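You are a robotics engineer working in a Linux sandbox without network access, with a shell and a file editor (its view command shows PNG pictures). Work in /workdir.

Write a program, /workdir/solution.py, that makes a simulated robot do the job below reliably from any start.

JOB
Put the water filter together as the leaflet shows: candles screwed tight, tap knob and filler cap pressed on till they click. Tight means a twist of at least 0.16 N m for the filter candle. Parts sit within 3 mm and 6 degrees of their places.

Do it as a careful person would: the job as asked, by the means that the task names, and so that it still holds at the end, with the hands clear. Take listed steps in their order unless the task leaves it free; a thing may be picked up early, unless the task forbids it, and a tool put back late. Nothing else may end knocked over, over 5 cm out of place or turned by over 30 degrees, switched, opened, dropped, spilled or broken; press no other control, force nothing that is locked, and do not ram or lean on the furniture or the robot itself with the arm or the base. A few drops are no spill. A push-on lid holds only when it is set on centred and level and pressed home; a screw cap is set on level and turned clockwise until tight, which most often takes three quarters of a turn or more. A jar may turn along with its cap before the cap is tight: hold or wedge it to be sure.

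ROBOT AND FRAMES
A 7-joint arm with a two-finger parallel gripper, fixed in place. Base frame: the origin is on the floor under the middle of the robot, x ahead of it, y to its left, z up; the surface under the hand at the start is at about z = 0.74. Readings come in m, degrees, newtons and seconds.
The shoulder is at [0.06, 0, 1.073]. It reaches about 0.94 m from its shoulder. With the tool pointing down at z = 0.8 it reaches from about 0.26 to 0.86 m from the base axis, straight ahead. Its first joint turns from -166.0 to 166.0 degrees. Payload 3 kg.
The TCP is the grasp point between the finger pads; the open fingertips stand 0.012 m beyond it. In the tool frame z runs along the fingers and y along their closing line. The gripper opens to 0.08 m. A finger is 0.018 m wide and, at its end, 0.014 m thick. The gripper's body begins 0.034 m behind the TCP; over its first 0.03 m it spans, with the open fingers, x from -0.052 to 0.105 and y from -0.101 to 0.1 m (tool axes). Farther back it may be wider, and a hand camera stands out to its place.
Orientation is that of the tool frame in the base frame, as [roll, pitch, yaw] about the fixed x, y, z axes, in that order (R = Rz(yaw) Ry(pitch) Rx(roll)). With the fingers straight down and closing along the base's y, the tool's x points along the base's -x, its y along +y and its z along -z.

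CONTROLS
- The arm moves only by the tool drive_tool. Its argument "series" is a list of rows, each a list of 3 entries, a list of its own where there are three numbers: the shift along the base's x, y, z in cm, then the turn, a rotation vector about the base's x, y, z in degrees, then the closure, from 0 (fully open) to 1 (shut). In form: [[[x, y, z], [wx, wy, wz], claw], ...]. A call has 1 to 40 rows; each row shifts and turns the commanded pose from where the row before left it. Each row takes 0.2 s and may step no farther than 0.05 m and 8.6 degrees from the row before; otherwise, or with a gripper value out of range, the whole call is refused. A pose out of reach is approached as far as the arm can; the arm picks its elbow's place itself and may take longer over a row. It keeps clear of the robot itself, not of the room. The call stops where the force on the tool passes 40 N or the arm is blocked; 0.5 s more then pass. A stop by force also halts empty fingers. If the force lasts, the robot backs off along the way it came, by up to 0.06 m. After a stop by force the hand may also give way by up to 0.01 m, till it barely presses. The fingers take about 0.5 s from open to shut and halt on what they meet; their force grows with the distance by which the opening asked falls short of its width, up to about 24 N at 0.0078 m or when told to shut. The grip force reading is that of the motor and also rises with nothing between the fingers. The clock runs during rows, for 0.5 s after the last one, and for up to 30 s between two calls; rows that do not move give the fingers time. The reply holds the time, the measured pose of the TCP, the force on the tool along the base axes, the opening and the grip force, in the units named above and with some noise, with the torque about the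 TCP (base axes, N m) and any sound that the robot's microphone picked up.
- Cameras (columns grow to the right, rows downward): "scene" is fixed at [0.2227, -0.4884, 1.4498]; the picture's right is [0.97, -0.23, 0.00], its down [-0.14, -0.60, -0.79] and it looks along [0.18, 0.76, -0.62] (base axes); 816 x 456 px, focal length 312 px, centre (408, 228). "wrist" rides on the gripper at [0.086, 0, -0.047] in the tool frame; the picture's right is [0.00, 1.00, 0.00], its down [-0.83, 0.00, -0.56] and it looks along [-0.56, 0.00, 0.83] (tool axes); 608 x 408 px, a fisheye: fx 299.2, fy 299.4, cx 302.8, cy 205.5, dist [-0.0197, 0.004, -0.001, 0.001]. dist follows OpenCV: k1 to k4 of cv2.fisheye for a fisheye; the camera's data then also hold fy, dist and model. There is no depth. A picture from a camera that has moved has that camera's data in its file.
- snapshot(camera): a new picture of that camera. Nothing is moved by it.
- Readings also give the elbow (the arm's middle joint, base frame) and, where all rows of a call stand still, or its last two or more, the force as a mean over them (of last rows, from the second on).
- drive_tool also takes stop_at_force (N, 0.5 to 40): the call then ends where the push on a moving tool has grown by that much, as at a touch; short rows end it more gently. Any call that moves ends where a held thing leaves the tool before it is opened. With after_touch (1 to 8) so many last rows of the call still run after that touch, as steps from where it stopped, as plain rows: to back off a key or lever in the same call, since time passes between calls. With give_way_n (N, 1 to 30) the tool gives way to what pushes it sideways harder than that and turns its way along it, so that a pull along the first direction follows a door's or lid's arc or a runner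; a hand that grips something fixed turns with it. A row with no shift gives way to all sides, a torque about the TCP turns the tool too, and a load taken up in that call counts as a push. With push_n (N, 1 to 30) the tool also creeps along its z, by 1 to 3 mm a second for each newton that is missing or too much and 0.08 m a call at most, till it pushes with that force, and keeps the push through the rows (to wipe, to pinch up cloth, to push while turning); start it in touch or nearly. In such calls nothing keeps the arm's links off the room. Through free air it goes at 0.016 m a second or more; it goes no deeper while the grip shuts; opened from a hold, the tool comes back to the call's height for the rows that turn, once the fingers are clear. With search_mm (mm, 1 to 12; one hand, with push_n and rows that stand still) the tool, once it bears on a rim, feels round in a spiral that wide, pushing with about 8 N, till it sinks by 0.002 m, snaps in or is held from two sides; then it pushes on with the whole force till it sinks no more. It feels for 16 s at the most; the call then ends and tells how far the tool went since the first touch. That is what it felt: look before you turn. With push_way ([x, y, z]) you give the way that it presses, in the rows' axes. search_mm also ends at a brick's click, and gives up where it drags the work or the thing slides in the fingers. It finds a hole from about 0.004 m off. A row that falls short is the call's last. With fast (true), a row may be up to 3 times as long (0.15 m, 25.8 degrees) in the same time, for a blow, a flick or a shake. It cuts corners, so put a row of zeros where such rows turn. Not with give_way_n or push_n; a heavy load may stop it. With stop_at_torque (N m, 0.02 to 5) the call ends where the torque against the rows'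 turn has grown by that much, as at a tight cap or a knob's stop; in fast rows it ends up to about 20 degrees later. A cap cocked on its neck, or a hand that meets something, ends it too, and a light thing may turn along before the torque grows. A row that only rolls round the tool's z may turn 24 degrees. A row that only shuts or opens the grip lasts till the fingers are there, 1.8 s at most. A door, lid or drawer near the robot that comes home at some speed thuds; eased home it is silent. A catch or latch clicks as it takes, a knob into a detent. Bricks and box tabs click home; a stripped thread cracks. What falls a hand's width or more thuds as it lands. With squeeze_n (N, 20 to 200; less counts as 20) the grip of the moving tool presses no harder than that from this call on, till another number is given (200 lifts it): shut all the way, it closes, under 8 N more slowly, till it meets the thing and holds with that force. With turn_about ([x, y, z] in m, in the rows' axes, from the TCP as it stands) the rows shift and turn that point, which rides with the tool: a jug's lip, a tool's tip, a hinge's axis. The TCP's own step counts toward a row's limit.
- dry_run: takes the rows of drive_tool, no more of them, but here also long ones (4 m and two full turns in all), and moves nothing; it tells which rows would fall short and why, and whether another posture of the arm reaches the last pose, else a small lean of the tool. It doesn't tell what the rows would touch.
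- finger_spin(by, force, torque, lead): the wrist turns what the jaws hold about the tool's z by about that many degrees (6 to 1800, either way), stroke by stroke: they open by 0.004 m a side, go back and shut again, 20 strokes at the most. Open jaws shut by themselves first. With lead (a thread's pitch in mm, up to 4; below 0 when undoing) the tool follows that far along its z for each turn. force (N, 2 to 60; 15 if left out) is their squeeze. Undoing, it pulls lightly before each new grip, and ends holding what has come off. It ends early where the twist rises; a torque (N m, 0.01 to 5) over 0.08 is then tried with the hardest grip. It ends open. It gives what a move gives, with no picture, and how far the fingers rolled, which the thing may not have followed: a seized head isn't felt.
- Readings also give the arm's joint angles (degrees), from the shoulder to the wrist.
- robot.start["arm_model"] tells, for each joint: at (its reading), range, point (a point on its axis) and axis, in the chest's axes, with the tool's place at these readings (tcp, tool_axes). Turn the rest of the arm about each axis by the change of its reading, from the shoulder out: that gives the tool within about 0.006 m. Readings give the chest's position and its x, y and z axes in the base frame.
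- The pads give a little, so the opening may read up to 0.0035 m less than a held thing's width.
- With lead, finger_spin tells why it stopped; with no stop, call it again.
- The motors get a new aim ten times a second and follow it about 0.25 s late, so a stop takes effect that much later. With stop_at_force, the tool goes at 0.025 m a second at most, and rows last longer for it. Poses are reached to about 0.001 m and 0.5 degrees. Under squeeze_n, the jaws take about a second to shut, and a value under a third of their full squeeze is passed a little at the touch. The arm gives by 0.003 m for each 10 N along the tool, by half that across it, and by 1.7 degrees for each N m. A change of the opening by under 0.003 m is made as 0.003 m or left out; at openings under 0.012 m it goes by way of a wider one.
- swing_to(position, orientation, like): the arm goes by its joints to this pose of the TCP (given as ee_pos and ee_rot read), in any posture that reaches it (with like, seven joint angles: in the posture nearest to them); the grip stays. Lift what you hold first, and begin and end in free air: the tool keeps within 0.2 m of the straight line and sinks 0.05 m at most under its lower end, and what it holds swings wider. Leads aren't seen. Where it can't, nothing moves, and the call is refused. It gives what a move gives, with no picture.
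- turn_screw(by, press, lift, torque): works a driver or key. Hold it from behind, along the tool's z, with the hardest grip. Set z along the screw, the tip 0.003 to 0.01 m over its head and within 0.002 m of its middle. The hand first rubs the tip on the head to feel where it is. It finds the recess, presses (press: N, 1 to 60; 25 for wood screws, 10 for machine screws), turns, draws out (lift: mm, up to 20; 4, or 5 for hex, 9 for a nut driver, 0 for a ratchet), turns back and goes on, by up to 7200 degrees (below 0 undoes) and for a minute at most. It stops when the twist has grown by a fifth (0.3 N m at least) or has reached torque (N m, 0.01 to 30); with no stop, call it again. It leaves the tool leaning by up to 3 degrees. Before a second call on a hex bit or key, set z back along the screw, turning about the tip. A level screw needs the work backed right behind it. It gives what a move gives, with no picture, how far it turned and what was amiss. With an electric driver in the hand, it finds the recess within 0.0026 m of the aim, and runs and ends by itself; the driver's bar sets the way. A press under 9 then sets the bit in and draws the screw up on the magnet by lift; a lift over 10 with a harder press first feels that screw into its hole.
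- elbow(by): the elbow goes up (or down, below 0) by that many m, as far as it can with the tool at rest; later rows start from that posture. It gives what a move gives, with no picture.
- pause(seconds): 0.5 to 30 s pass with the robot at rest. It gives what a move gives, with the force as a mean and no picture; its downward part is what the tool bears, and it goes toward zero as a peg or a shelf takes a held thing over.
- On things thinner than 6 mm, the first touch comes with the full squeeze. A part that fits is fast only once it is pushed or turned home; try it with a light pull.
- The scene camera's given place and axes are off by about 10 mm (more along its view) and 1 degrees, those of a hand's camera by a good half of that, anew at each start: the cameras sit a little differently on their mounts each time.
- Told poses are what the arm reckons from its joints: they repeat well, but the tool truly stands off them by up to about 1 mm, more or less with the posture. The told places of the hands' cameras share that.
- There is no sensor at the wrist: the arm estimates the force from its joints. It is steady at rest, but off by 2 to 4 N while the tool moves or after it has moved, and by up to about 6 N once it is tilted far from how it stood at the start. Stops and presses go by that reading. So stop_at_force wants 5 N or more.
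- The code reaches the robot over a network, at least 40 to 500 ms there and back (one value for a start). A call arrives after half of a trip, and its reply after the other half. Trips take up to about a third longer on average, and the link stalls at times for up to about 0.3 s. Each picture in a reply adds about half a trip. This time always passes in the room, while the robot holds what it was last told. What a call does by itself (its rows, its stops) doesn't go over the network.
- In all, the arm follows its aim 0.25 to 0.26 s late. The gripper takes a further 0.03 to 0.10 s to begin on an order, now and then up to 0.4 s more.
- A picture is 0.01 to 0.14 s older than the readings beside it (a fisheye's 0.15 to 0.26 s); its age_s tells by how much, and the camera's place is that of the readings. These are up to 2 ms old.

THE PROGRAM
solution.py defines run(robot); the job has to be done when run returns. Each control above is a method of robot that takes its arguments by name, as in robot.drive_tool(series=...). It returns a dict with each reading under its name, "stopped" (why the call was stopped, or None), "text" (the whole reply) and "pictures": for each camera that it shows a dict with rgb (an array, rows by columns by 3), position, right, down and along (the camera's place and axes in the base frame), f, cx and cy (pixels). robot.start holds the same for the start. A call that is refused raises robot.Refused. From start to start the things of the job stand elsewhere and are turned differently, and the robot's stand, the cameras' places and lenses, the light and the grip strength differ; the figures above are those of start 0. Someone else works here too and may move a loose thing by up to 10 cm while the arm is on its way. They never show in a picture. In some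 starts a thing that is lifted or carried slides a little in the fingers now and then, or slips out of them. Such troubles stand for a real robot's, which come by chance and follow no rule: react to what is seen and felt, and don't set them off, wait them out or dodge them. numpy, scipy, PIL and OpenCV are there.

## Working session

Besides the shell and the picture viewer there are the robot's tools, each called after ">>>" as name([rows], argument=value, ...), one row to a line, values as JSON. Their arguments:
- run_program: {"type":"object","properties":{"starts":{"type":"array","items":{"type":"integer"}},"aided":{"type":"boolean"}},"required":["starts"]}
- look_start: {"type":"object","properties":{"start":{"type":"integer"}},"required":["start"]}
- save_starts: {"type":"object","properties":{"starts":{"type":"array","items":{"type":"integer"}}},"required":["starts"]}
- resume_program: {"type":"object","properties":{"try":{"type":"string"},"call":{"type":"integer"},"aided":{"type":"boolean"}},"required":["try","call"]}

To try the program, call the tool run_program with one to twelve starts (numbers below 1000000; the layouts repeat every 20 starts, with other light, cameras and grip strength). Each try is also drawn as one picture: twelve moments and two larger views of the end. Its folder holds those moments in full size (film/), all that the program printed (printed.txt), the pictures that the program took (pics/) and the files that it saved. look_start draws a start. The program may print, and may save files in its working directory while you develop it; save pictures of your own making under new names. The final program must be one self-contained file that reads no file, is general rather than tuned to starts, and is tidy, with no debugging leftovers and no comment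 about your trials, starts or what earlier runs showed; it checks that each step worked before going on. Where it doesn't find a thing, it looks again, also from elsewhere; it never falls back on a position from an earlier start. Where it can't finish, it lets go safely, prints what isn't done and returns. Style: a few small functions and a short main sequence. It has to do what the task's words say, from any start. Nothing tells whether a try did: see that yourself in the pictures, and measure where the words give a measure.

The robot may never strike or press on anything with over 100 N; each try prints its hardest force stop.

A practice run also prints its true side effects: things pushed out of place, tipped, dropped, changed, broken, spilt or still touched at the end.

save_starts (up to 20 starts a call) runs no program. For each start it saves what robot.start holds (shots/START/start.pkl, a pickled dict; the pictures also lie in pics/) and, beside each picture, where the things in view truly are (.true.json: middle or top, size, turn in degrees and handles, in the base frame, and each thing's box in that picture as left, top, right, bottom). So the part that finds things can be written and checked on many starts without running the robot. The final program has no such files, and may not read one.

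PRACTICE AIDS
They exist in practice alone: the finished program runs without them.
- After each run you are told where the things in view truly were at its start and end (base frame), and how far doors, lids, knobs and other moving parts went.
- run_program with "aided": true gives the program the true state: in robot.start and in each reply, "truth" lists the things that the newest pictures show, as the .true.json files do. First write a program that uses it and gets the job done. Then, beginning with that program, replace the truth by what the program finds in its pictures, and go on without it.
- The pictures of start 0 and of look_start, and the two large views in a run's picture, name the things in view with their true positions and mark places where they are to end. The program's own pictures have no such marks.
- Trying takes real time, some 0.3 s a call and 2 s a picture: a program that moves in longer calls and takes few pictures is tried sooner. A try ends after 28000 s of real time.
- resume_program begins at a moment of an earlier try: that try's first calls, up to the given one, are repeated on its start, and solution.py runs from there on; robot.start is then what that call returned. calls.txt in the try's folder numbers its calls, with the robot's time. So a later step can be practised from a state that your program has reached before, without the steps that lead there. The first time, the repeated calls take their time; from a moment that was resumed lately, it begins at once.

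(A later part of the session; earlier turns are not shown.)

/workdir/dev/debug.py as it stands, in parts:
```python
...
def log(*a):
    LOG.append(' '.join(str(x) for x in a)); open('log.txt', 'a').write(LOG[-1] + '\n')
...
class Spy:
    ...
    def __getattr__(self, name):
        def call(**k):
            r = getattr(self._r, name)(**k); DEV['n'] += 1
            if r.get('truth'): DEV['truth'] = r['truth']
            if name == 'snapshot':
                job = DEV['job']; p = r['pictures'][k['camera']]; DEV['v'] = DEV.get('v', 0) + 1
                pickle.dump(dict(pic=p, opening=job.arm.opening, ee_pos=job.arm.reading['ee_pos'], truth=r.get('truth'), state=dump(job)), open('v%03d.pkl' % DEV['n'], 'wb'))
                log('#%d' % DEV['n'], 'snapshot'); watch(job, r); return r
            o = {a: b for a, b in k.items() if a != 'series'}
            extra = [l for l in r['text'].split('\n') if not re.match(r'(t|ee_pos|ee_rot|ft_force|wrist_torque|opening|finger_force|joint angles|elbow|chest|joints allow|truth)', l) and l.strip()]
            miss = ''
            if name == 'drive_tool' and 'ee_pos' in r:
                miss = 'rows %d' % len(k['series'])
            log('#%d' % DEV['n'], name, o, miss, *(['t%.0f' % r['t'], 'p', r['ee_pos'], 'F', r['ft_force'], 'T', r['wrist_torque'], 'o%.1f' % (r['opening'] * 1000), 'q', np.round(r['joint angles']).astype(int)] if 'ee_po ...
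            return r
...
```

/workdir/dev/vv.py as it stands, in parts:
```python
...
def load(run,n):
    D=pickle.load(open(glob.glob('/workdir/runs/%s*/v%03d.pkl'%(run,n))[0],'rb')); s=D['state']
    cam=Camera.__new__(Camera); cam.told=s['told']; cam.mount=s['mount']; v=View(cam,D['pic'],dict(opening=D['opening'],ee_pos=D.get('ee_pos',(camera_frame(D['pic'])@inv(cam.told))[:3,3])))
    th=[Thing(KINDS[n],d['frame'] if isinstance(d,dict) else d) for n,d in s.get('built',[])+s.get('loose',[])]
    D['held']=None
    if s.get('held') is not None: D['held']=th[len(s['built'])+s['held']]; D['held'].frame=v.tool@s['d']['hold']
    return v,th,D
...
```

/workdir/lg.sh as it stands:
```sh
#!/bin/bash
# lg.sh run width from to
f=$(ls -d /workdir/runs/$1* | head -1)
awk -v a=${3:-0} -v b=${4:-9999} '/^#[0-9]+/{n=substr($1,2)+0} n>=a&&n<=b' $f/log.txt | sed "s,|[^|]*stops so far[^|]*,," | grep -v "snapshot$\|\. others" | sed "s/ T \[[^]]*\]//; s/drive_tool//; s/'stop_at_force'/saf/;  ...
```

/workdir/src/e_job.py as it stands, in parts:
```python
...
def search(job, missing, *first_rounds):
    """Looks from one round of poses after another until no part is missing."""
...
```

```bash
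cd /workdir && ./lg.sh 026_start44 210 302 317 | head -30; echo; ./lg.sh 026_start46 170 22 130 | grep -v "^#[0-9]* {} t.* o\(79\|80\)" | head -90
```

```text
#302 {} t928 p [0.5119, 0.5675, 1.0778] F [-0.3, -0.8, -2.5] o61.9 
=== checkpoint 13 call 302 cpu 40
#303 {} t933 p [0.4583, 0.3138, 0.85] F [-0.3, -0.1, 0.9] o75.9 
 . confirm rival 0.90 sieve m0.90 S [142.6 -223.5 0.] up [-0. 0.] yaw -0.1 H [0.4 -0.2 110.2] err [-0.6 0.2 0.4] tilt 0
#305 {saf: 6} t938 p [0.4584, 0.3144, 0.7746] F [-0.5, -0.4, 0.3] o75.9 
#306 {saf: 6} t941 p [0.4581, 0.3134, 0.775] F [-2.7, -2.1, -1.3] o75.9 
 . confirm rival 0.89 sieve m0.89 S [142.6 -223.8 0.] up [-0. 0.] yaw -0.1 H [0.3 -0.1 35.2] err [-0.8 0. 0.4] tilt 0
 . joint sieve m0.90 S [142.6 -223.7 -0.] up [-0. -0.] yaw -0.1 H [0.2 -0.2 35.2] err [-0.7 0.1 0.4] tilt 0
#308 {} t943 p [0.4582, 0.3133, 0.7751] F [-1.6, -1.5, -2.6] o56.0 
#309 {} t945 p [0.4585, 0.3133, 0.805] F [-1.7, -0.8, -1.4] o56.0 
 . load 0 0.8 px 0.00 sieve m0.70 S [142.5 -223.8 29.8] up [0.7 0.5] yaw 0.2 H [0.3 0.5 35.4] err [0.3 0. 0.2] tilt 0
#311 {} t950 p [0.4946, 0.4858, 1.0858] F [-2.4, -1.2, -0.4] o0.0 heard: thud| 16: the held thing left the tool; the commanded pose is now the measured one
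#312 elbow {'by': 0.2} t951 p [0.4946, 0.4856, 1.0859] F [-2.1, -1.1, -0.2] o0.0 OOR: row 1
#313 {} t952 p [0.4947, 0.4856, 1.0858] F [-2.1, -1.1, -0.3] o0.0 
 . TRUE SLIDE green filler sieve [175.7 -192.5 312.6] tilt 180 at [0.697 0.318 0.755]
 . MISHAP sieve m0.00 S [46.5 -76.1 310.6] up [0.3 -0.] yaw 7.2 H [0.3 0.4 35.4] err [-202.2 167.4 311.] tilt 180
#315 {} t955 p [0.4938, 0.4859, 1.1362] F [0.7, -1.1, -2.7] o0.0 
#316 {} t961 p [0.4749, 0.4886, 1.0704] F [-0.1, 0.6, 0.4] o80.1 

#22 {} t66 p [0.3532, 0.4255, 0.8657] F [0.0, 1.1, 1.6] o14.3 
 . confirm rival 0.85 dish m0.85 S [-51.8 -214.3 -0.] up [-0. -0.] yaw 12.5 H [15.3 39.6 126.4] err [-1.1 0.8 -1.] tilt 0
#24 {saf: 6} t73 p [0.3535, 0.4251, 0.7586] F [-0.3, -0.6, 2.1] o14.3 | 26: FORCE
 . confirm rival 0.36 dish m0.04 S [-57.9 -212. -0.] up [0. -0.] yaw 9.8 H [-11.2 45.7 22.4] err [-28.7 47.7 -1.] tilt 0
 . MISHAP dish m0.00 S [-51.8 -214.3 -0.] up [-0. -0.] yaw 12.5 H [-7.7 40.3 21.7] err [-26.1 41.8 -1.] tilt 0
#26 {} t76 p [0.3535, 0.4249, 0.808] F [0.0, 1.3, 0.0] o14.3 
#28 elbow {'by': 0.2} t82 p [0.3081, 0.4559, 0.9296] F [-0.2, 0.3, -0.2] o80.0 OOR: row 1
#32 elbow {'by': 0.2} t91 p [0.3282, 0.4365, 0.93] F [-0.7, 0.1, -0.8] o80.0 OOR: row 1
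#36 elbow {'by': 0.2} t98 p [0.3477, 0.4558, 0.9298] F [0.0, 0.3, 1.5] o80.0 OOR: row 1
 . found drip dish dish m0.78 S [-4.2 -225.6 0.] up [-0. -0.] yaw 11.9 H [4.6 40. 191.1] err [-0.4 0.1 -1.] tilt 0
#39 {} t109 p [0.3149, 0.4252, 0.8653] F [-0.6, 0.8, 2.1] o14.5 
#40 elbow {'by': 0.2} t110 p [0.3149, 0.4253, 0.8653] F [-0.7, 0.6, 2.2] o14.5 OOR: row 1
#41 {} t111 p [0.3149, 0.4253, 0.8653] F [-0.7, 0.9, 2.2] o14.5 
 . confirm rival 0.88 dish m0.88 S [-4.9 -225.4 0.] up [-0. -0.] yaw 12.1 H [13.9 -35.7 126.1] err [-0.7 0.7 -1.] tilt 0
#43 {saf: 6} t118 p [0.3127, 0.428, 0.7585] F [-0.8, 0.6, 4.3] o14.3 
#44 {saf: 6} t121 p [0.3128, 0.4272, 0.7583] F [-1.1, -0.1, 4.8] o14.5 
 . confirm rival 0.55 dish m0.59 S [-4.4 -220.4 0.] up [-0. -0.] yaw 10.3 H [-11.7 -40.1 22.3] err [2.2 3.9 -1.] tilt 0
#46 {saf: 6} t124 p [0.3156, 0.4316, 0.7582] F [-2.6, -0.9, 5.3] o14.5 
#47 {saf: 6} t127 p [0.3176, 0.431, 0.7582] F [-2.2, 0.1, 5.1] o14.3 
 . confirm rival 0.59 dish m0.53 S [-1. -217.2 0.] up [-0. -0.] yaw 10.1 H [-9.7 -41.7 21.7] err [2.9 0.8 -1.] tilt 0
#49 {saf: 6} t130 p [0.3219, 0.4325, 0.758] F [-3.8, -0.4, 7.0] o14.3 
#50 {saf: 6} t132 p [0.3215, 0.4314, 0.7585] F [-1.1, 0.1, 1.7] o14.5  8: FORCE
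 . confirm rival 0.56 dish m0.60 S [-1.8 -212.2 0.] up [-0. -0.] yaw 9.1 H [-12.4 -38.7 22.6] err [1.8 4.9 -1.] tilt 0
#52 {} t135 p [0.3215, 0.4314, 0.7586] F [-0.9, 0.2, 1.6] o2.1 
#53 {} t137 p [0.3219, 0.4306, 0.7883] F [-0.6, 0.3, -1.7] o2.1 
 . load 1 2.8 px 0.12 dish m0.60 S [-0.9 -212.7 29.] up [-0.4 -0.9] yaw 9.9 H [-11.9 -38.7 23.3] err [2. 3.8 -2.] tilt 0
#55 {} t140 p [0.3886, 0.4982, 0.8838] F [0.4, 1.5, -0.2] o2.1 OOR: row 10 (row 10: joint 1 at its end (1 is at the shoulder); short by 0.015 m and 1.0 degrees)
#56 elbow {'by': 0.2} t141 p [0.3887, 0.498, 0.884] F [0.5, 1.6, -0.6] o2.1 OOR: row 1
#57 {} t143 p [0.3887, 0.498, 0.884] F [0.4, 1.6, -0.3] o2.1 
 . load 0 0.4 px 0.00 dish m0.56 S [1.3 -123.2 124.3] up [-0. -0.1] yaw 2.5 H [-11.6 -38.7 23.1] err [2.9 3.7 -0.7] tilt 1
 . base stand m0.53 S [-0.5 1.9 0.] up [-0. 0.] yaw 0.2 H [-110.2 -43.3 169.4] err [-0.3 0.9 1.3] tilt 0
#59 {saf: 6} t145 p [0.3916, 0.4985, 0.8762] F [-0.4, 1.8, 0.6] o2.1 OOR: row 3 (row 3: joint 1 at its end (1 is at the shoulder); short by 0.004 m and 0.0 degrees)
 . load 0 0.6 px 0.00 dish m0.52 S [3.1 -121.3 116.4] up [0.1 -0.3] yaw 2.0 H [-11.5 -38.7 23.1] err [2.5 2.8 -0.6] tilt 1
#61 {saf: 5} t147 p [0.3942, 0.4986, 0.8699] F [-1.7, 3.0, 0.9] o2.1 OOR: row 3 (row 3: joint 1 at its end (1 is at the shoulder); short by 0.005 m and 0.0 degrees)
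 . in [-13.6 -21.4 99.5] dish m0.00 S [5. -119.2 110.1] up [-0.1 -0.1] yaw 1.5 H [-12. -38.8 23.3] err [3.3 2.9 -1.] tilt 1
#62 {} t148 p [0.3962, 0.4989, 0.8658] F [-1.4, 2.1, 1.0] o2.1 OOR: row 2 (row 2: joint 1 at its end (1 is at the shoulder); short by 0.008 m and 0.0 degrees)
 . load 0 0.8 px 0.00 dish m0.53 S [6.3 -118.5 106.] up [0.2 -0.1] yaw 1.1 H [-11.2 -38.7 23.1] err [2.7 2.4 -1.1] tilt 1
 . base stand m0.58 S [-0.9 2.6 0.] up [-0. 0.] yaw 0.4 H [-109.8 -35.4 150.5] err [0. 1.6 1.3] tilt 0
#64 {saf: 6} t150 p [0.3978, 0.5002, 0.8551] F [-2.4, 0.7, 0.5] o2.1 OOR: row 4 (row 4: joint 1, 2 at its end (1 is at the shoulder); short by 0.005 m and 0.0 degrees)
 . load 0 0.6 px 0.00 dish m0.55 S [6.4 -116.3 95.2] up [0.2 -0.2] yaw 1.2 H [-11.5 -38.7 23.2] err [2.5 2.9 -0.9] tilt 1
#66 {saf: 5} t152 p [0.3981, 0.5007, 0.848] F [-2.1, 1.2, 1.7] o2.1 OOR: row 3 (row 3: joint 1, 2 at its end (1 is at the shoulder); short by 0.005 m and 0.0 degrees)
 . in [-10.1 -19.7 77.6] dish m0.00 S [6.4 -115.2 88.1] up [0. -0.1] yaw 1.1 H [-12. -38.8 23.3] err [3.1 3.7 -0.9] tilt 1
#67 {} t154 p [0.3994, 0.5, 0.8462] F [-1.5, 1.4, 1.0] o2.1 OOR: row 2 (row 2: joint 1, 2 at its end (1 is at the shoulder); short by 0.009 m and 0.0 degrees)
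 . load 0 0.5 px 0.00 dish m0.52 S [7.6 -115.4 85.8] up [0.8 -0.] yaw 0.7 H [-11.7 -38.7 23.3] err [3. 2.6 -1.2] tilt 2
 . base stand m0.45 S [-1.3 4.3 0.] up [-0. 0.] yaw 0.7 H [-113.1 -32.7 130.4] err [1.1 2.9 1.3] tilt 0
#69 {saf: 6} t155 p [0.3998, 0.5007, 0.8431] F [-1.3, 0.6, 0.6] o2.1 OOR: row 2 (row 2: joint 1, 2 at its end (1 is at the shoulder); short by 0.005 m and 0.0 degrees)
 . load 0 0.5 px 0.00 dish m0.50 S [7.4 -114.7 82.7] up [0.9 -0.] yaw 0.7 H [-11.7 -38.6 23.3] err [3.4 3.3 -1.3] tilt 2
#71 {saf: 5} t158 p [0.4008, 0.5011, 0.8379] F [-1.7, 0.4, 0.6] o2.1 OOR: row 3 (row 3: joint 1, 2 at its end (1 is at the shoulder); short by 0.006 m and 0.0 degrees)
 . in [-9.5 -19.4 67.5] dish m0.00 S [8.1 -113.7 77.6] up [0.5 0.1] yaw 0.2 H [-12. -38.8 23.3] err [3.5 3.6 -1.4] tilt 2
#72 {} t159 p [0.4021, 0.5004, 0.8353] F [-1.7, 0.7, 0.6] o2.1 OOR: row 2 (row 2: joint 1, 2 at its end (1 is at the shoulder); short by 0.008 m and 0.0 degrees)
 . load 0 0.5 px 0.00 dish m0.49 S [9.4 -113.5 74.9] up [0.9 0.1] yaw 0.2 H [-11.7 -38.7 23.3] err [3.6 2.7 -1.1] tilt 2
 . base stand m0.46 S [-1.3 4.2 0.] up [-0. 0.] yaw 0.6 H [-113.1 -30. 119.4] err [1. 2.8 1.3] tilt 0
#74 {saf: 6} t161 p [0.4022, 0.5008, 0.8332] F [-1.4, 0.6, 0.4] o2.1 OOR: row 2 (row 2: joint 1, 2 at its end (1 is at the shoulder); short by 0.005 m and 0.0 degrees)
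 . load 0 0.5 px 0.00 dish m0.49 S [9.1 -112.9 72.8] up [1.1 -0.3] yaw 0.2 H [-11.8 -38.6 23.3] err [3.8 3.3 -1.2] tilt 2
#76 {saf: 5} t162 p [0.4018, 0.5011, 0.831] F [-1.1, 0.4, 1.4] o2.1 OOR: row 2 (row 2: joint 1, 2 at its end (1 is at the shoulder); short by 0.005 m and 0.0 degrees)
 . in [-6.6 -21.2 60.6] dish m0.00 S [8.7 -112.9 70.7] up [0.7 -0.4] yaw 0.1 H [-12. -38.8 23.3] err [3.5 2.6 -1.3] tilt 2
#77 {} t164 p [0.4018, 0.5011, 0.831] F [-1.1, 0.5, 1.3] o2.1 OOR: row 1 (row 1: joint 1, 2 at its end (1 is at the shoulder); short by 0.003 m and 0.0 degrees)
 . load 0 0.5 px 0.00 dish m0.49 S [8.6 -112.9 70.7] up [1.2 -0.3] yaw 0.2 H [-11.9 -38.6 23.3] err [3.4 3.7 -1.4] tilt 2
 . base stand m0.48 S [-1.5 4. 0.] up [-0. 0.] yaw 0.6 H [-112.7 -30.6 115.7] err [0.7 2.9 1.3] tilt 0
#79 {saf: 6} t165 p [0.4026, 0.5007, 0.8287] F [-1.2, 0.8, 1.0] o2.1 OOR: row 2 (row 2: joint 1, 2 at its end (1 is at the shoulder); short by 0.005 m and 0.0 degrees)
 . load 0 1.6 px 0.00 dish m0.52 S [9.6 -113.2 68.1] up [0.5 -0.6] yaw 0.1 H [-11.3 -38.8 23.5] err [2.9 2.8 -2.] tilt 2
#81 {saf: 5} t167 p [0.4033, 0.5013, 0.8265] F [-1.1, 0.7, 1.1] o2.1 OOR: row 2 (row 2: joint 1, 2 at its end (1 is at the shoulder); short by 0.005 m and 0.0 degrees)
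 . in [-6.6 -21.1 56.1] dish m0.00 S [9.6 -111.7 66.2] up [0.7 -0.3] yaw 0.1 H [-12. -38.8 23.3] err [3. 3.8 -0.8] tilt 2
#82 {} t168 p [0.4036, 0.5019, 0.8243] F [-1.0, 0.3, 1.5] o2.1 OOR: row 2 (row 2: joint 1, 2 at its end (1 is at the shoulder); short by 0.008 m and 0.0 degrees)
 . load 0 0.6 px 0.00 dish m0.52 S [9.3 -111.3 63.9] up [1. -0.4] yaw 0.2 H [-11.6 -38.7 23.3] err [3.1 3.3 -1.2] tilt 2
 . base stand m0.46 S [-1.3 3.7 0.] up [-0. 0.] yaw 0.6 H [-111.9 -30.1 108.8] err [0.6 2.6 1.3] tilt 0
#84 {saf: 6} t170 p [0.4041, 0.5026, 0.8181] F [-1.2, 0.9, 0.8] o2.1 OOR: row 3 (row 3: joint 1, 2 at its end (1 is at the shoulder); short by 0.005 m and 0.0 degrees)
 . load 0 0.5 px 0.00 dish m0.49 S [9.2 -110.3 57.8] up [1.1 -0.3] yaw 0.2 H [-11.8 -38.6 23.3] err [2.6 3.1 -1.3] tilt 2
#86 {saf: 5} t173 p [0.4051, 0.5023, 0.8122] F [-1.4, 1.9, 0.8] o2.1 OOR: row 3 (row 3: joint 1, 2 at its end (1 is at the shoulder); short by 0.006 m and 0.0 degrees)
 . in [-2.9 -18. 41.8] dish m0.00 S [10.2 -109.7 51.9] up [0.7 -0.3] yaw 0.1 H [-12. -38.8 23.3] err [2.8 3.8 -1.1] tilt 2
#87 {} t174 p [0.4051, 0.5023, 0.8123] F [-1.3, 1.9, 0.8] o2.1 OOR: row 2 (row 2: joint 1, 2 at its end (1 is at the shoulder); short by 0.008 m and 0.0 degrees)
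 . MISHAP stand m0.00 S [-1.3 3.7 0.] up [-0. 0.] yaw 0.6 H [-113. -28.8 96.8] err [0.6 2.6 1.3] tilt 0
#88 {} t178 p [0.3221, 0.4323, 0.7998] F [0.3, -0.5, 0.5] o2.1 
#89 elbow {'by': 0.2} t180 p [0.3226, 0.4322, 0.7996] F [0.3, 1.2, -0.8] o2.1 OOR: row 1
#90 {} t181 p [0.3226, 0.4321, 0.7996] F [0.2, 1.2, -0.9] o2.1 
 . load 0 0.7 px 0.00 dish m0.55 S [-1.4 -212.2 39.5] up [0.5 -0.3] yaw 9.1 H [-11.6 -38.7 23.4] err [2.1 3.6 -1.5] tilt 1
#92 {saf: 5} t185 p [0.3218, 0.4325, 0.759] F [-0.1, 0.3, 0.5] o2.1  12: FORCE
#93 {} t186 p [0.3217, 0.4325, 0.759] F [0.0, 0.6, 0.0] o15.2 
#94 {} t189 p [0.3214, 0.4324, 0.8083] F [-0.5, 0.5, -0.3] o15.2 
#96 elbow {'by': 0.2} t193 p [0.3386, 0.5055, 1.0093] F [-0.2, 0.5, 0.6] o80.0 OOR: row 1
#100 elbow {'by': 0.2} t198 p [0.3396, 0.506, 1.0093] F [-0.8, 1.7, 0.0] o80.0 OOR: row 1
#104 elbow {'by': 0.2} t204 p [0.4294, 0.4165, 1.0282] F [-1.4, 1.9, 1.5] o80.0 OOR: row 1
#108 elbow {'by': 0.2} t212 p [0.5706, 0.3615, 0.9992] F [0.5, 0.1, 0.2] o80.0 OOR: row 1
#112 elbow {'by': 0.2} t220 p [0.6198, 0.2814, 0.9889] F [-1.1, 0.0, 0.1] o80.0 OOR: row 1
#116 elbow {'by': 0.2} t228 p [0.6124, 0.289, 0.969] F [0.0, 0.5, -0.5] o80.0 OOR: row 1
 . found stand stand m0.84 S [-0.3 0.9 0.] up [-0. 0.] yaw 0.1 H [250.9 216.3 182.1] err [-0.9 0.1 1.3] tilt 0
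#119 {} t238 p [0.3211, 0.4332, 0.8659] F [-1.0, -0.1, 1.0] o15.0 
#120 elbow {'by': 0.2} t240 p [0.3211, 0.4332, 0.866] F [-0.9, 0.0, 0.9] o15.0 OOR: row 1
#121 {} t241 p [0.3211, 0.4332, 0.866] F [-1.0, 0.2, 1.1] o15.0 
 . confirm rival 0.74 dish m0.73 S [-4. -216.9 0.] up [-0. -0.] yaw 9.3 H [14.5 -36. 127.] err [-2.1 2.1 -1.] tilt 0
```

```bash
cd /workdir && grep -E "^#(1[0-9]|2[0-9]|3[0-9]|4[0-3]|5[3-7]|62|96|100|119|120|17[0-9]|25[0-9]|3[0-9]0|4[0-9]0|5[0-9]0) " runs/026_start46/log.txt | grep -v snapshot | sed -E 's/drive_tool//; s/ F \[[^]]*\]//; s/ T \[[^]]*\]//; s/  */ /g' | cut -c1-170 | head -60; cat dev/debug.py
```

```text
#11 {} rows 19 t26 p [0.3927, 0.4477, 1.0286] o80.0 q [ 90 0 -36 128 -2 42 10] 
#13 {} rows 17 t31 p [0.5339, 0.3935, 0.9996] o80.0 q [ 71 19 -34 108 12 57 -99] 
#15 {} rows 17 t35 p [0.584, 0.3158, 0.9898] o80.0 q [ 73 31 -50 98 20 74 -27] 
#17 {} rows 17 t40 p [0.5771, 0.3232, 0.9702] o80.0 q [ 97 34 -68 116 30 46 39] 
#19 {} rows 1 t58 p [0.5771, 0.3233, 0.9702] o80.0 q [ 97 34 -68 116 30 46 39] 
#20 {} rows 21 t64 p [0.3532, 0.4254, 0.8656] o14.3 q [ 164 -35 -114 136 -66 31 43] 
#21 elbow {'by': 0.2} t65 p [0.3532, 0.4255, 0.8657] o14.3 q [ 164 -35 -114 136 -66 31 43] out of reach, approached as far as the arm can: row 1
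#22 {} rows 3 t66 p [0.3532, 0.4255, 0.8657] o14.3 q [ 164 -35 -114 136 -66 31 43] 
#24 {'stop_at_force': 6} rows 27 t73 p [0.3535, 0.4251, 0.7586] o14.3 q [ 164 -65 -117 130 -98 46 56] |stopped in row 26: FORCE
#26 {} rows 7 t76 p [0.3535, 0.4249, 0.808] o14.3 q [ 158 -64 -109 133 -93 52 53] 
#27 {} rows 21 t81 p [0.3082, 0.4559, 0.9297] o80.0 q [162 -52 -94 128 -60 64 101] 
#28 elbow {'by': 0.2} t82 p [0.3081, 0.4559, 0.9296] o80.0 q [163 -39 -99 129 -49 56 96] out of reach, approached as far as the arm can: row 1
#29 {} rows 3 t84 p [0.3082, 0.4558, 0.9295] o80.0 q [163 -39 -99 129 -49 56 96] 
#31 {} rows 18 t89 p [0.3285, 0.4364, 0.9297] o80.0 q [157 -55 -93 129 -62 67 10] 
#32 elbow {'by': 0.2} t91 p [0.3282, 0.4365, 0.93] o80.0 q [ 163 -25 -104 132 -34 47 -7] out of reach, approached as far as the arm can: row 1
#33 {} rows 3 t92 p [0.3282, 0.4364, 0.93] o80.0 q [ 163 -25 -104 132 -34 47 -7] 
#35 {} rows 19 t97 p [0.3478, 0.4559, 0.9299] o80.0 q [ 163 -45 -100 125 -54 60 -86] 
#36 elbow {'by': 0.2} t98 p [0.3477, 0.4558, 0.9298] o80.0 q [ 164 -42 -101 125 -50 58 -88] out of reach, approached as far as the arm can: row 1
#37 {} rows 3 t100 p [0.3478, 0.4558, 0.9299] o80.0 q [ 164 -42 -101 125 -50 58 -88] 
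#39 {} rows 27 t109 p [0.3149, 0.4252, 0.8653] o14.5 q [ 164 -34 -111 140 -68 32 49] 
#40 elbow {'by': 0.2} t110 p [0.3149, 0.4253, 0.8653] o14.5 q [ 164 -34 -111 140 -68 32 49] out of reach, approached as far as the arm can: row 1
#41 {} rows 3 t111 p [0.3149, 0.4253, 0.8653] o14.5 q [ 164 -34 -111 140 -68 32 49] 
#43 {'stop_at_force': 6} rows 27 t118 p [0.3127, 0.428, 0.7585] o14.3 q [ 164 -68 -115 133 -102 50 62] 
#53 {} rows 6 t137 p [0.3219, 0.4306, 0.7883] o2.1 q [ 160 -69 -110 134 -99 55 61] 
#55 {} rows 18 t140 p [0.3886, 0.4982, 0.8838] o2.1 q [164 -83 -92 119 -94 78 56] out of reach, approached as far as the arm can: row 10 (row 10: joint 1 at its end (1 is
#56 elbow {'by': 0.2} t141 p [0.3887, 0.498, 0.884] o2.1 q [164 -83 -92 119 -94 78 56] out of reach, approached as far as the arm can: row 1
#57 {} rows 3 t143 p [0.3887, 0.498, 0.884] o2.1 q [164 -83 -92 119 -94 78 56] 
#62 {} rows 12 t148 p [0.3962, 0.4989, 0.8658] o2.1 q [ 164 -92 -91 118 -101 84 56] out of reach, approached as far as the arm can: row 2 (row 2: joint 1 at its end (1 is
#96 elbow {'by': 0.2} t193 p [0.3386, 0.5055, 1.0093] o80.0 q [164 -41 -93 120 -51 60 40] out of reach, approached as far as the arm can: row 1
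#100 elbow {'by': 0.2} t198 p [0.3396, 0.506, 1.0093] o80.0 q [164 -44 -92 119 -54 62 42] out of reach, approached as far as the arm can: row 1
#119 {} rows 21 t238 p [0.3211, 0.4332, 0.8659] o15.0 q [ 164 -38 -110 138 -71 36 54] 
#120 elbow {'by': 0.2} t240 p [0.3211, 0.4332, 0.866] o15.0 q [ 164 -38 -110 138 -71 36 54] out of reach, approached as far as the arm can: row 1
#170 {'stop_at_force': 5} rows 14 t309 p [0.3325, 0.4322, 0.7744] o2.3 q [ 164 -65 -114 131 -97 52 63] stopped in row 8: FORCE
#171 {} rows 3 t310 p [0.3325, 0.4321, 0.7744] o15.2 q [ 163 -66 -114 132 -98 51 63] 
#172 {} rows 7 t313 p [0.3324, 0.4317, 0.8236] o15.2 q [ 159 -62 -107 134 -91 53 60] 
#173 {} rows 18 t316 p [0.3461, 0.5058, 1.0088] o79.8 q [164 -51 -90 118 -60 67 45] out of reach, approached as far as the arm can: row 10 (row 10: joint 1 at its end (1 
#174 elbow {'by': 0.2} t317 p [0.3458, 0.5057, 1.0088] o79.8 q [164 -44 -93 119 -54 62 42] out of reach, approached as far as the arm can: row 1
#175 {} rows 3 t318 p [0.3458, 0.5056, 1.0088] o79.8 q [164 -44 -93 119 -54 62 42] 
#177 {} rows 21 t320 p [0.3457, 0.5058, 1.0088] o79.8 q [164 -47 -91 119 -57 64 44] out of reach, approached as far as the arm can: row 2 (row 2: joint 1 at its end (1 is
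#178 elbow {'by': 0.2} t321 p [0.3459, 0.5056, 1.0089] o79.8 q [164 -46 -92 119 -55 63 43] out of reach, approached as far as the arm can: row 1
#179 {} rows 3 t323 p [0.3459, 0.5056, 1.0088] o79.8 q [164 -46 -92 119 -55 63 43] 
#250 {} rows 19 t487 p [0.3934, 0.4155, 0.93] o80.0 q [ 156 -41 -101 126 -50 57 -88] 
#251 elbow {'by': 0.2} t489 p [0.3924, 0.4161, 0.9294] o80.0 q [ 162 -28 -109 128 -36 49 -97] out of reach, approached as far as the arm can: row 1
#252 {} rows 3 t490 p [0.3931, 0.4157, 0.9291] o80.0 q [ 162 -28 -109 128 -36 49 -97] 
#254 {} rows 27 t499 p [0.3303, 0.4295, 0.8655] o14.0 q [ 164 -36 -112 138 -69 33 51] 
#255 elbow {'by': 0.2} t500 p [0.3303, 0.4296, 0.8656] o14.0 q [ 164 -36 -112 138 -69 33 51] out of reach, approached as far as the arm can: row 1
#256 {} rows 3 t502 p [0.3302, 0.4296, 0.8656] o14.0 q [ 164 -36 -112 138 -69 33 51] 
#258 {'stop_at_force': 6} rows 27 t508 p [0.3323, 0.4298, 0.7632] o13.8 q [ 164 -66 -116 131 -99 48 58] stopped in row 24: FORCE
#300 elbow {'by': 0.2} t610 p [0.3532, 0.4241, 0.9293] o80.0 q [ 163 -22 -108 132 -30 45 84] out of reach, approached as far as the arm can: row 1
#330 {'stop_at_force': 5} rows 28 t669 p [0.3946, 0.4976, 0.8689] o2.1 q [ 164 -92 -90 118 -101 84 56] out of reach, approached as far as the arm can: row 4 (row 4: joint
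#340 {'stop_at_force': 5} rows 22 t679 p [0.4011, 0.5001, 0.8445] o2.1 q [ 164 -99 -90 117 -107 87 55] out of reach, approached as far as the arm can: row 2 (row 2: joint
#350 {'stop_at_force': 5} rows 20 t689 p [0.4037, 0.4999, 0.8348] o2.1 q [ 164 -99 -92 117 -108 86 56] out of reach, approached as far as the arm can: row 2 (row 2: joint
#370 {} rows 3 t720 p [0.3488, 0.505, 1.0086] o80.0 q [164 -46 -92 118 -56 64 44] 
#380 {} rows 19 t740 p [0.6202, 0.2819, 0.9894] o80.0 q [ 159 -44 -115 92 -40 83 6] 
#390 {} rows 3 t763 p [0.3341, 0.4304, 0.8659] o13.8 q [ 163 -38 -110 137 -70 36 54] 
#400 {} rows 6 t783 p [0.3412, 0.4305, 0.7884] o2.1 q [ 159 -71 -109 132 -100 57 61] 
#440 {} rows 3 t831 p [0.3426, 0.431, 0.759] o15.2 q [ 162 -71 -113 130 -101 54 64] 
#450 {} rows 9 t847 p [0.4297, 0.4165, 1.0287] o80.0 q [144 -47 -84 124 -57 63 41] 
#460 {} rows 19 t869 p [0.6131, 0.2888, 0.9694] o80.0 q [ 68 21 -40 115 6 42 51] 
#480 {} rows 1 t912 p [0.4098, 0.5229, 0.817] o15.2 q [ 63 33 -6 117 2 19 12] 


# ======== development only
import pickle, os, time, re
CFG = {}
exec(open('/workdir/dev/cfg.py').read(), CFG)
KINDS = {k.name: k for k in [STAND, *PARTS]}
TN = {'filter stand': STAND, 'drip dish': DISH, 'drip grid': GRID, 'clear lower tank': LOWER, 'mineral cartridge': CARTRIDGE, 'blue upper tank': UPPER, 'red sealing washer': WASHER, 'filter cover': COVER, 'green filler sieve': SIEVE, 'blue tap knob': KNOB, 'filter candle': CANDLE, 'blue filler cap': CAP}
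LOG = []; DEV = dict(n=0, truth=[], job=None, views=[])
def log(*a):
    LOG.append(' '.join(str(x) for x in a)); open('log.txt', 'a').write(LOG[-1] + '\n')
def note(tag, thing, m):
    if thing is None: return log('   .', tag)
    job = DEV['job']; S = job.site if job.site is not None else np.eye(4)
    L = inv(S) @ thing.frame; H = inv(job.arm.tool) @ thing.frame; e = ''
    c = [t for t in DEV['truth'] if TN.get(t['name']) is thing.kind]
    if c:
        mid = carry(thing.frame, (thing.kind.cloud.min(0) + thing.kind.cloud.max(0)) / 2)
        t = min(c, key=lambda t: norm(t['centre'] - mid)); e = 'err %s tilt %s' % (((mid - t['centre']) / MM).round(1), t['tilt'])
    log('   .', tag, thing.kind.name.split()[-1], 'm%.2f' % m, 'S', (L[:3, 3] / MM).round(1), 'up', np.degrees(L[:2, 2]).round(1), 'yaw %.1f' % bearing(L[:3, 0]), 'H', (H[:3, 3] / MM).round(1), e)
def watch(job, r):
    if not r.get('truth') or not job.held: DEV['inhand'] = None; return
    tool = job.arm.tool; mid = carry(tool @ job.hold, job.held.kind.box.mean(0))
    c = [t for t in r['truth'] if TN.get(t['name']) is job.held.kind]
    if not c: return log('   . TRUE held thing not in truth')
    t = min(c, key=lambda t: norm(t['centre'] - mid)); now = carry(inv(tool), np.array(t['centre'])) / MM
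    if DEV.get('inhand') is not None and norm(now - DEV['inhand']) > 2: log('   . TRUE SLIDE', t['name'], (now - DEV['inhand']).round(1), 'tilt', t['tilt'], 'at', np.round(t['centre'], 3))
    DEV['inhand'] = now
class Spy:
    def __init__(self, robot): self._r = robot; self.start = robot.start; self.Refused = robot.Refused
    def __getattr__(self, name):
        def call(**k):
            r = getattr(self._r, name)(**k); DEV['n'] += 1
            if r.get('truth'): DEV['truth'] = r['truth']
            if name == 'snapshot':
                job = DEV['job']; p = r['pictures'][k['camera']]; DEV['v'] = DEV.get('v', 0) + 1
                pickle.dump(dict(pic=p, opening=job.arm.opening, ee_pos=job.arm.reading['ee_pos'], truth=r.get('truth'), state=dump(job)), open('v%03d.pkl' % DEV['n'], 'wb'))
                log('#%d' % DEV['n'], 'snapshot'); watch(job, r); return r
            o = {a: b for a, b in k.items() if a != 'series'}
            extra = [l for l in r['text'].split('\n') if not re.match(r'(t|ee_pos|ee_rot|ft_force|wrist_torque|opening|finger_force|joint angles|elbow|chest|joints allow|truth)', l) and l.strip()]
            miss = ''
            if name == 'drive_tool' and 'ee_pos' in r:
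                miss = 'rows %d' % len(k['series'])
            log('#%d' % DEV['n'], name, o, miss, *(['t%.0f' % r['t'], 'p', r['ee_pos'], 'F', r['ft_force'], 'T', r['wrist_torque'], 'o%.1f' % (r['opening'] * 1000), 'q', np.round(r['joint angles']).astype(int)] if 'ee_pos' in r else []), re.sub(r'mean force: [^]]*]|; the commanded pose now[^|]*|[^|]*stops so far[^|]*', '', '|'.join(extra)).replace('the force on the tool changed by as much as was asked', 'FORCE')[:600])
            return r
        return call
def dump(job):
    d = {k: v for k, v in vars(job).items() if k not in ('robot', 'arm', 'camera', 'bench', 'held')}
    s = dict(d=d, told=job.camera.told, mount=job.camera.mount, aim=job.arm.aim, closure=job.arm.closure, n=DEV['n'], S=DEV.get('S'))
    if job.bench:
        B = job.bench; pk = lambda L: [(t.kind.name, {k: v for k, v in vars(t).items() if k != 'kind'}) for t in L]
        s.update(built=pk(B.built), loose=pk(B.loose), B={k: v for k, v in vars(B).items() if k not in ('built', 'loose')}, held=B.loose.index(job.held) if job.held in B.loose else None)
    return s
def unpack(L):
    out = []
    for n, d in L:
        t = Thing(KINDS[n], None); vars(t).update(d if isinstance(d, dict) else dict(frame=d)); out.append(t)
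    return out
def restore(robot, s):
    job = Job.__new__(Job); job.robot = robot; job.arm = Arm.__new__(Arm); job.arm.robot = robot; job.arm.reading = robot.start; job.arm.aim = s['aim']; job.arm.closure = s['closure']; job.arm.clicked = False
    job.camera = Camera.__new__(Camera); job.camera.told = s['told']; job.camera.mount = s['mount']; vars(job).update(s['d'])
    job.bench = Bench(unpack(s['built']), unpack(s['loose'])); vars(job.bench).update(s.get('B', {})); job.held = None if s['held'] is None else job.bench.loose[s['held']]
    DEV['n'] = s['n']; DEV['S'] = s['S']
    return job
def checkpoint(job, k):
    job.arm.follow([job.arm.aim]); pickle.dump(dump(job), open('state%d.pkl' % k, 'wb')); log('=== checkpoint', k, 'call', DEV['n'], 'cpu %.0f' % time.process_time())
def run(robot):
    import traceback
    np.set_printoptions(suppress=True, linewidth=200); robot = Spy(robot)
    try:
        if CFG.get('RESUME'):
            job = DEV['job'] = restore(robot, pickle.load(open('/workdir/runs/%s/state%d.pkl' % CFG['RESUME'], 'rb'))); first = CFG['RESUME'][1]
        else:
            job = DEV['job'] = Job(robot); survey(job); first = 0
            d = inv(job.camera.told) @ job.camera.mount; log('mount', (d[:3, 3] / MM).round(2), turn_between(np.eye(4), d).round(2), 'z %.4f' % job.bench.built[0].place[2])
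        if CFG.get('TEST'):
            return exec(open(CFG['TEST']).read(), globals() | dict(job=job, robot=robot, arm=job.arm))
        for k in range(first, CFG.get('LAST', len(STEPS))):
            checkpoint(job, k)
            assemble(job, STEPS[k])
        checkpoint(job, k + 1); print('DONE')
    except Exception as e:
        log('FAILED', traceback.format_exc()); print('FAILED', repr(e))
    withdraw(job)
```

```bash
cd /workdir && python3 - <<'E'
import re,glob,numpy as np
for f in sorted(glob.glob('runs/02[46]*/log.txt')):
    rows=[(l.split()[0],'elbow' in l[:14],np.array(re.search(r' q \[([^]]*)\]',l)[1].split(),int)) for l in open(f) if ' q [' in l]
    q=np.array([r[2] for r in rows])
    el=[(rows[i-1][2][[0,1,2]].tolist(),rows[i][2][[0,1,2]].tolist()) for i in range(len(rows)) if rows[i][1]]
    bad=[e for e in el if abs(e[1][2])>25]
    print(f[5:16],'max|q3|',abs(q[:,2]).max(),'q1',q[:,0].min(),q[:,0].max(),'elbows',len(el),'bad',len(bad),bad[:2])
E
grep -rn "swing_to" dev/*.py runs/*/calls.txt | head -5
```

```text
024_start28 max|q3| 75 q1 12 121 elbows 8 bad 3 [([121, 26, -54], [107, 19, -41]), ([48, 19, -28], [48, 19, -28])]
024_start29 max|q3| 73 q1 -47 63 elbows 4 bad 1 [([29, 11, -29], [29, 11, -29])]
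024_start30 max|q3| 54 q1 19 98 elbows 5 bad 3 [([98, 14, -38], [98, 14, -38]), ([94, 14, -44], [74, 11, -27])]
024_start31 max|q3| 36 q1 11 77 elbows 4 bad 0 []
024_start32 max|q3| 47 q1 -2 84 elbows 4 bad 0 []
024_start33 max|q3| 75 q1 5 114 elbows 9 bad 5 [([96, 18, -28], [96, 18, -28]), ([105, 14, -44], [105, 14, -44])]
024_start34 max|q3| 60 q1 4 100 elbows 4 bad 1 [([100, 19, -39], [87, 16, -27])]
024_start35 max|q3| 62 q1 15 98 elbows 5 bad 2 [([98, 21, -40], [88, 18, -31]), ([87, 13, -38], [87, 13, -38])]
024_start36 max|q3| 58 q1 12 99 elbows 5 bad 2 [([99, 17, -39], [83, 14, -26]), ([51, -34, 41], [66, -29, 27])]
024_start37 max|q3| 48 q1 20 83 elbows 1 bad 0 []
024_start38 max|q3| 49 q1 15 95 elbows 5 bad 3 [([94, 16, -34], [94, 16, -34]), ([25, 39, 33], [29, 37, 27])]
024_start39 max|q3| 63 q1 20 114 elbows 6 bad 4 [([114, 18, -46], [104, 15, -38]), ([111, 40, -62], [106, 34, -52])]
026_start40 max|q3| 39 q1 11 82 elbows 5 bad 1 [([54, 26, -37], [47, 24, -29])]
026_start41 max|q3| 57 q1 9 100 elbows 7 bad 3 [([26, 24, 28], [26, 24, 28]), ([34, 38, 29], [34, 38, 29])]
026_start42 max|q3| 70 q1 9 104 elbows 7 bad 2 [([102, 24, -41], [94, 21, -33]), ([54, -5, 28], [54, -5, 28])]
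026_start43 max|q3| 32 q1 9 72 elbows 1 bad 0 []
026_start44 max|q3| 43 q1 6 77 elbows 7 bad 4 [([24, 20, 28], [24, 19, 28]), ([71, 12, -33], [71, 12, -33])]
026_start45 max|q3| 72 q1 20 119 elbows 6 bad 3 [([119, 23, -56], [100, 15, -40]), ([56, 18, -29], [56, 18, -29])]
026_start46 max|q3| 130 q1 35 164 elbows 64 bad 62 [([164, -35, -114], [164, -35, -114]), ([162, -52, -94], [163, -39, -99])]
026_start47 max|q3| 68 q1 11 111 elbows 3 bad 0 []
026_start48 max|q3| 66 q1 12 112 elbows 4 bad 1 [([112, 21, -45], [105, 19, -39])]
026_start49 max|q3| 72 q1 -31 62 elbows 7 bad 4 [([8, 18, -29], [8, 18, -29]), ([14, 22, -30], [14, 22, -30])]
026_start50 max|q3| 70 q1 14 112 elbows 7 bad 5 [([112, 19, -51], [105, 17, -45]), ([100, 17, -49], [92, 14, -42])]
026_start51 max|q3| 44 q1 13 82 elbows 3 bad 1 [([50, 32, 35], [58, 30, 27])]
dev/x2.py:10:arm.reading=robot.swing_to(position=arm.reading['ee_pos'],orientation=arm.reading['ee_rot'],like=q.tolist()); arm.aim=arm.tool
runs/010_start0/calls.txt:93:93 218.4 s swing_to
```

```bash
cd /workdir && cat dev/x2.py; grep -B2 -A4 "swing_to" runs/010_start0/log.txt | cut -c1-330; python3 - <<'E'
import pickle
s=pickle.load(open('/workdir/shots/'+sorted(__import__('os').listdir('/workdir/shots'))[0]+'/start.pkl','rb'))
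for j in s['arm_model']['joints'] if isinstance(s['arm_model'],dict) and 'joints' in s['arm_model'] else [s['arm_model']]: print(j)
E
```

```text
S=job.built[0].frame; yaw=bearing(S[:3,0])
def el(by):
    arm.reading=robot.elbow(by=by)
for u,v,h in (180,-100,90),(160,-20,170),(300,-100,20):
    g=facing(carry(S,np.array([u,v,200])*MM),yaw+h)
    job.travel(g); el(0.2); arm.creep(nudged(g,-Z*0.075)); arm.rise(0.075)
    print(((arm.tool-g)[:3,3]/MM).round(1))
g=facing(carry(S,np.array([180,-100,200])*MM),yaw+90); job.travel(g)
q=np.array(arm.reading['joint angles']); q[0]=10; q[2]=35; q[4]=-25
arm.reading=robot.swing_to(position=arm.reading['ee_pos'],orientation=arm.reading['ee_rot'],like=q.tolist()); arm.aim=arm.tool
arm.creep(nudged(g,-Z*0.075)); arm.rise(0.075); job.travel(nudged(g,Z*0.05+X*0.05))
#91 drive_tool {} rows 8 t212 p [0.6553, 0.2881, 0.9393] F [-0.4, 0.0, -1.6] T [0.02, -0.05, -0.1] o14.8 q [ 45  29 -22 100  13  54  42] mean force: [-0.48, -0.12, -1.46]
#92 drive_tool {} rows 16 t216 p [0.57, 0.3732, 0.9393] F [0.3, -0.4, -0.7] T [0.13, 0.04, -0.03] o14.8 q [ 43  23  -8 108   4  50 -11] mean force: [0.19, -0.27, -0.96]
#93 swing_to {'position': [0.57, 0.3732, 0.9393], 'orientation': [-179.9, -0.2, -135.0], 'like': [10.0, 23.0, 35.0, 107.5, -25.0, 49.8, -11.3]}  t218 p [0.5702, 0.3731, 0.9391] F [0.2, 0.2, -1.5] T [0.06, -0.03, -0.11] o14.8 q [ 12  25  26 107 -14  51   0] 
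#94 drive_tool {'stop_at_force': 6} rows 19 t223 p [0.5714, 0.3731, 0.8661] F [0.1, -1.0, 0.2] T [0.35, 0.11, -0.06] o14.8 q [ 14  32  23 108 -18  43   2] mean force: [0.11, -0.96, 0.22]
#95 drive_tool {} rows 8 t226 p [0.5715, 0.3728, 0.9402] F [0.2, 0.7, -1.4] T [0.21, 0.13, -0.18] o14.8 q [ 12  25  26 107 -14  51   0] mean force: [0.05, 0.57, -1.45]
#96 drive_tool {} rows 11 t229 p [0.6215, 0.373, 0.9906] F [0.1, -0.5, 0.1] T [0.12, -0.22, -0.06] o14.8 q [ 12  28  25  94 -13  61  -4] mean force: [0.05, -0.32, 0.11]
{'at': [55.63, -3.34, 0.13, 124.43, -0.07, 58.98, 55.88], 'range': [[-164.0, 164.0], [-99.0, 99.0], [-164.0, 164.0], [6.0, 174.0], [-164.0, 164.0], [-33.0, 179.0], [-209.0, 119.0]], 'point': [[0.06, 0.0, 0.0], [0.06, 0.0, 0.0], [0.0496, -0.0152, 0.3155], [0.096, 0.0529, 0.3203], [0.305, 0.36, 0.1926], [0.305, 0.36, 0.1926], [0.3545, 0.4326, 0.0855]], 'axis': [[0.0, 0.0, 1.0], [-0.8254, 0.5646, 0.0], [-0.0328, -0.048, 0.9983], [-0.8267, 0.5627, -0.0001], [0.4819, 0.7079, -0.5164], [-0.827, 0.5622, -0.0011], [0.0002, -0.0016, -1.0]], 'slides': [False, False, False, False, False, False, False], 'tcp': [0.3545, 0.4324, -0.0145], 'tool_axes': [[-1.0, 0.0015, -0.0002], [0.0015, 1.0, -0.0016], [0.0002, -0.0016, -1.0]]}
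```

```bash
cd /workdir && cat > /tmp/fk.py <<'E'
import pickle,os,re,glob,numpy as np
from scipy.spatial.transform import Rotation as R
from scipy.optimize import least_squares
s=pickle.load(open('/workdir/shots/'+sorted(os.listdir('/workdir/shots'))[0]+'/start.pkl','rb'));m=s['arm_model']
def fk(q):
    T=np.eye(4)
    for a,p,ax,v in zip(m['at'],m['point'],m['axis'],q):
        M=np.eye(4);M[:3,:3]=R.from_rotvec(np.array(ax)*(v-a),degrees=True).as_matrix();M[:3,3]=np.array(p)-M[:3,:3]@p;T=T@M
    F=np.eye(4);F[:3,:3]=np.array(m['tool_axes']).T;F[:3,3]=m['tcp'];return T@F
def ik(F,like):
    f=lambda q:np.r_[1000*(fk(q)[:3,3]-F[:3,3]),R.from_matrix(fk(q)[:3,:3]@F[:3,:3].T).as_rotvec(degrees=True)*5,0.01*(q-like)]
    return least_squares(f,like).x
if __name__=='__main__':
  out=[]
  for f in sorted(glob.glob('runs/02[46]*/log.txt'))[::3]:
    L=[l for l in open(f) if ' q [' in l]
    for i,l in enumerate(L):
        if 'elbow' in l[:14] and len(out)<400:
            q=np.array(re.search(r' q \[([^]]*)\]',L[i-1])[1].split(),float);F=fk(q)
            b=np.degrees(np.arctan2(F[1,3],F[0,3]-.06));h=np.degrees(np.arctan2(-F[1,0],-F[0,0]));wt=(h-b+135)%360-135
            like=np.array([b,20,0,q[3],0,q[5],-wt]);g=ik(F,like)
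            M=fk((q+g)/2);out.append((q[2],np.round((M-F)[:3,3]*1000),round(np.linalg.norm(R.from_matrix(M[:3,:3]@F[:3,:3].T).as_rotvec(degrees=True)),1),g.round()))
  for o in sorted(out,key=lambda o:abs(o[0]))[::len(out)//14]:print(*o)
E
python3 /tmp/fk.py
```

```text
27.0 [-2.  0. -8.] 0.9 [ 51.  35.   0.  65.   0.  79. -42.]
30.0 [ -3.  -5. -12.] 1.8 [ 82.  31.  -0. 110.  -0.  38. -62.]
32.0 [-2. -1. -9.] 1.0 [ 44.  27.   4.  91.  15.  62. -95.]
34.0 [ -4.  -6. -16.] 2.1 [ 80.  31.   0. 103.   0.  46. -64.]
-37.0 [-1. -1. -6.] 1.0 [ 55.  12.  -7. 143. -11.  14.  31.]
-50.0 [ -9.  -6. -21.] 3.7 [  6.  12.   0. 143.   1.  13.  -3.]
-85.0 [ -5. -24. 154.] 13.0 [ 48.   0.   0. 128.  -1.  42.   4.]
-90.0 [ 18. -77. 408.] 29.2 [ 58.  21.  -2. 125.  -3.  24.  13.]
-92.0 [  1. -28. 195.] 16.5 [ 61.   6.  -0. 122.  -2.  44.   9.]
-94.0 [ 23. -16. 200.] 17.6 [ 55.   7.   0. 133.   2.  40.  61.]
-96.0 [ 23.  -4. 147.] 14.1 [ 52.   5.   0. 136.   0.  40. -32.]
-101.0 [ 22.  -7. 182.] 17.0 [  51.    9.    0.  130.    0.   41. -122.]
-103.0 [ 68. -19. 342.] 23.9 [ 59.  23.  -1. 141.  -0.   5.   6.]
-110.0 [ 29.  18. 173.] 15.1 [ 60.  12.  -2. 143.  -3.  13.   9.]
-112.0 [ 30.  21. 168.] 14.9 [ 59.  12.  -1. 144.  -1.  12.   5.]
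-116.0 [-35. -30. 316.] 28.3 [ 29.  24.  -1.  95.  -4.  71. -16.]
```

```bash
cd /workdir && cat dev/vv.py; ls runs/026_start49/v2[6-9]*.pkl runs/026_start44/v3[12]*.pkl runs/026_start45/v{19,20}*.pkl | tr '\n' ' '; python3 - <<'E'
import pickle,numpy as np,cv2
L=[('026_start49',272),('026_start49',274),('026_start44',327+1),('026_start44',325),('026_start45',197),('026_start45',199)]
import os
ims=[]
for r,n in L:
    while not os.path.exists(f'runs/{r}/v{n:03d}.pkl'): n+=1
    d=pickle.load(open(f'runs/{r}/v{n:03d}.pkl','rb')); ims.append(d['pic']['rgb'])
os.makedirs('pics',exist_ok=True)
cv2.imwrite('pics/m.png',np.vstack([np.hstack(ims[i:i+2]) for i in (0,2,4)])[...,::-1])
print([t for t in d['truth'] if 'washer' in t['name']])
E
```

```text
# vv.py run n1 n2 ... : shows the dev snapshots, with the believed edges if suffixed by 'e'; 'z' zooms on the fingers
from lib import *
KINDS={k.name:k for k in [STAND,*PARTS]}
def load(run,n):
    D=pickle.load(open(glob.glob('/workdir/runs/%s*/v%03d.pkl'%(run,n))[0],'rb')); s=D['state']
    cam=Camera.__new__(Camera); cam.told=s['told']; cam.mount=s['mount']; v=View(cam,D['pic'],dict(opening=D['opening'],ee_pos=D.get('ee_pos',(camera_frame(D['pic'])@inv(cam.told))[:3,3])))
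    th=[Thing(KINDS[n],d['frame'] if isinstance(d,dict) else d) for n,d in s.get('built',[])+s.get('loose',[])]
    D['held']=None
    if s.get('held') is not None: D['held']=th[len(s['built'])+s['held']]; D['held'].frame=v.tool@s['d']['hold']
    return v,th,D
if __name__=='__main__':
    ims=[]
    for a in sys.argv[2:]:
        v,th,D=load(sys.argv[1],int(a.rstrip('ez'))); k=2.0 if 'z' in a else 1.15
        im=draw(v,th if 'e' in a else [],k=k)
        if 'z' in a: im=im[:469,150:849]
        ims.append(im)
    mosaic(ims,2,'/workdir/pics/m.png')
runs/026_start44/v310.pkl runs/026_start44/v314.pkl runs/026_start44/v317.pkl runs/026_start44/v319.pkl runs/026_start44/v323.pkl runs/026_start44/v325.pkl runs/026_start44/v328.pkl runs/026_start45/v192.pkl runs/026_start45/v194.pkl runs/026_start45/v197.pkl runs/026_start45/v199.pkl runs/026_start45/v201.pkl runs/026_start45/v203.pkl runs/026_start45/v205.pkl runs/026_start45/v207.pkl runs/026_start45/v209.pkl runs/026_start49/v262.pkl runs/026_start49/v264.pkl runs/026_start49/v267.pkl runs/026_start49/v269.pkl runs/026_start49/v272.pkl runs/026_start49/v274.pkl runs/026_start49/v276.pkl runs/026_start49/v278.pkl runs/026_start49/v280.pkl runs/026_start49/v282.pkl runs/026_start49/v284.pkl runs/026_start49/v286.pkl runs/026_start49/v290.pkl runs/026_start49/v292.pkl runs/026_start49/v294.pkl runs/026_start49/v296.pkl runs/026_start49/v298.pkl [{'name': 'red sealing washer', 'centre': [0.515, 0.572, 0.92], 'size': [0.032, 0.032, 0.008], 'yaw': -8.0, 'tilt': 0, 'foot_top_z': [0.916, 0.924]}, {'name': 'red sealing washer', 'centre': [0.414, 0.547, 0.755], 'size': [0.032, 0.032, 0.008], 'yaw': -22.0, 'tilt': 51, 'foot_top_z': [0.737, 0.772]}, {'name': 'red sealing washer', 'centre': [0.474, 0.614, 0.92], 'size': [0.032, 0.032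, 0.008], 'yaw': 12.0, 'tilt': 0, 'foot_top_z': [0.916, 0.924]}]
```

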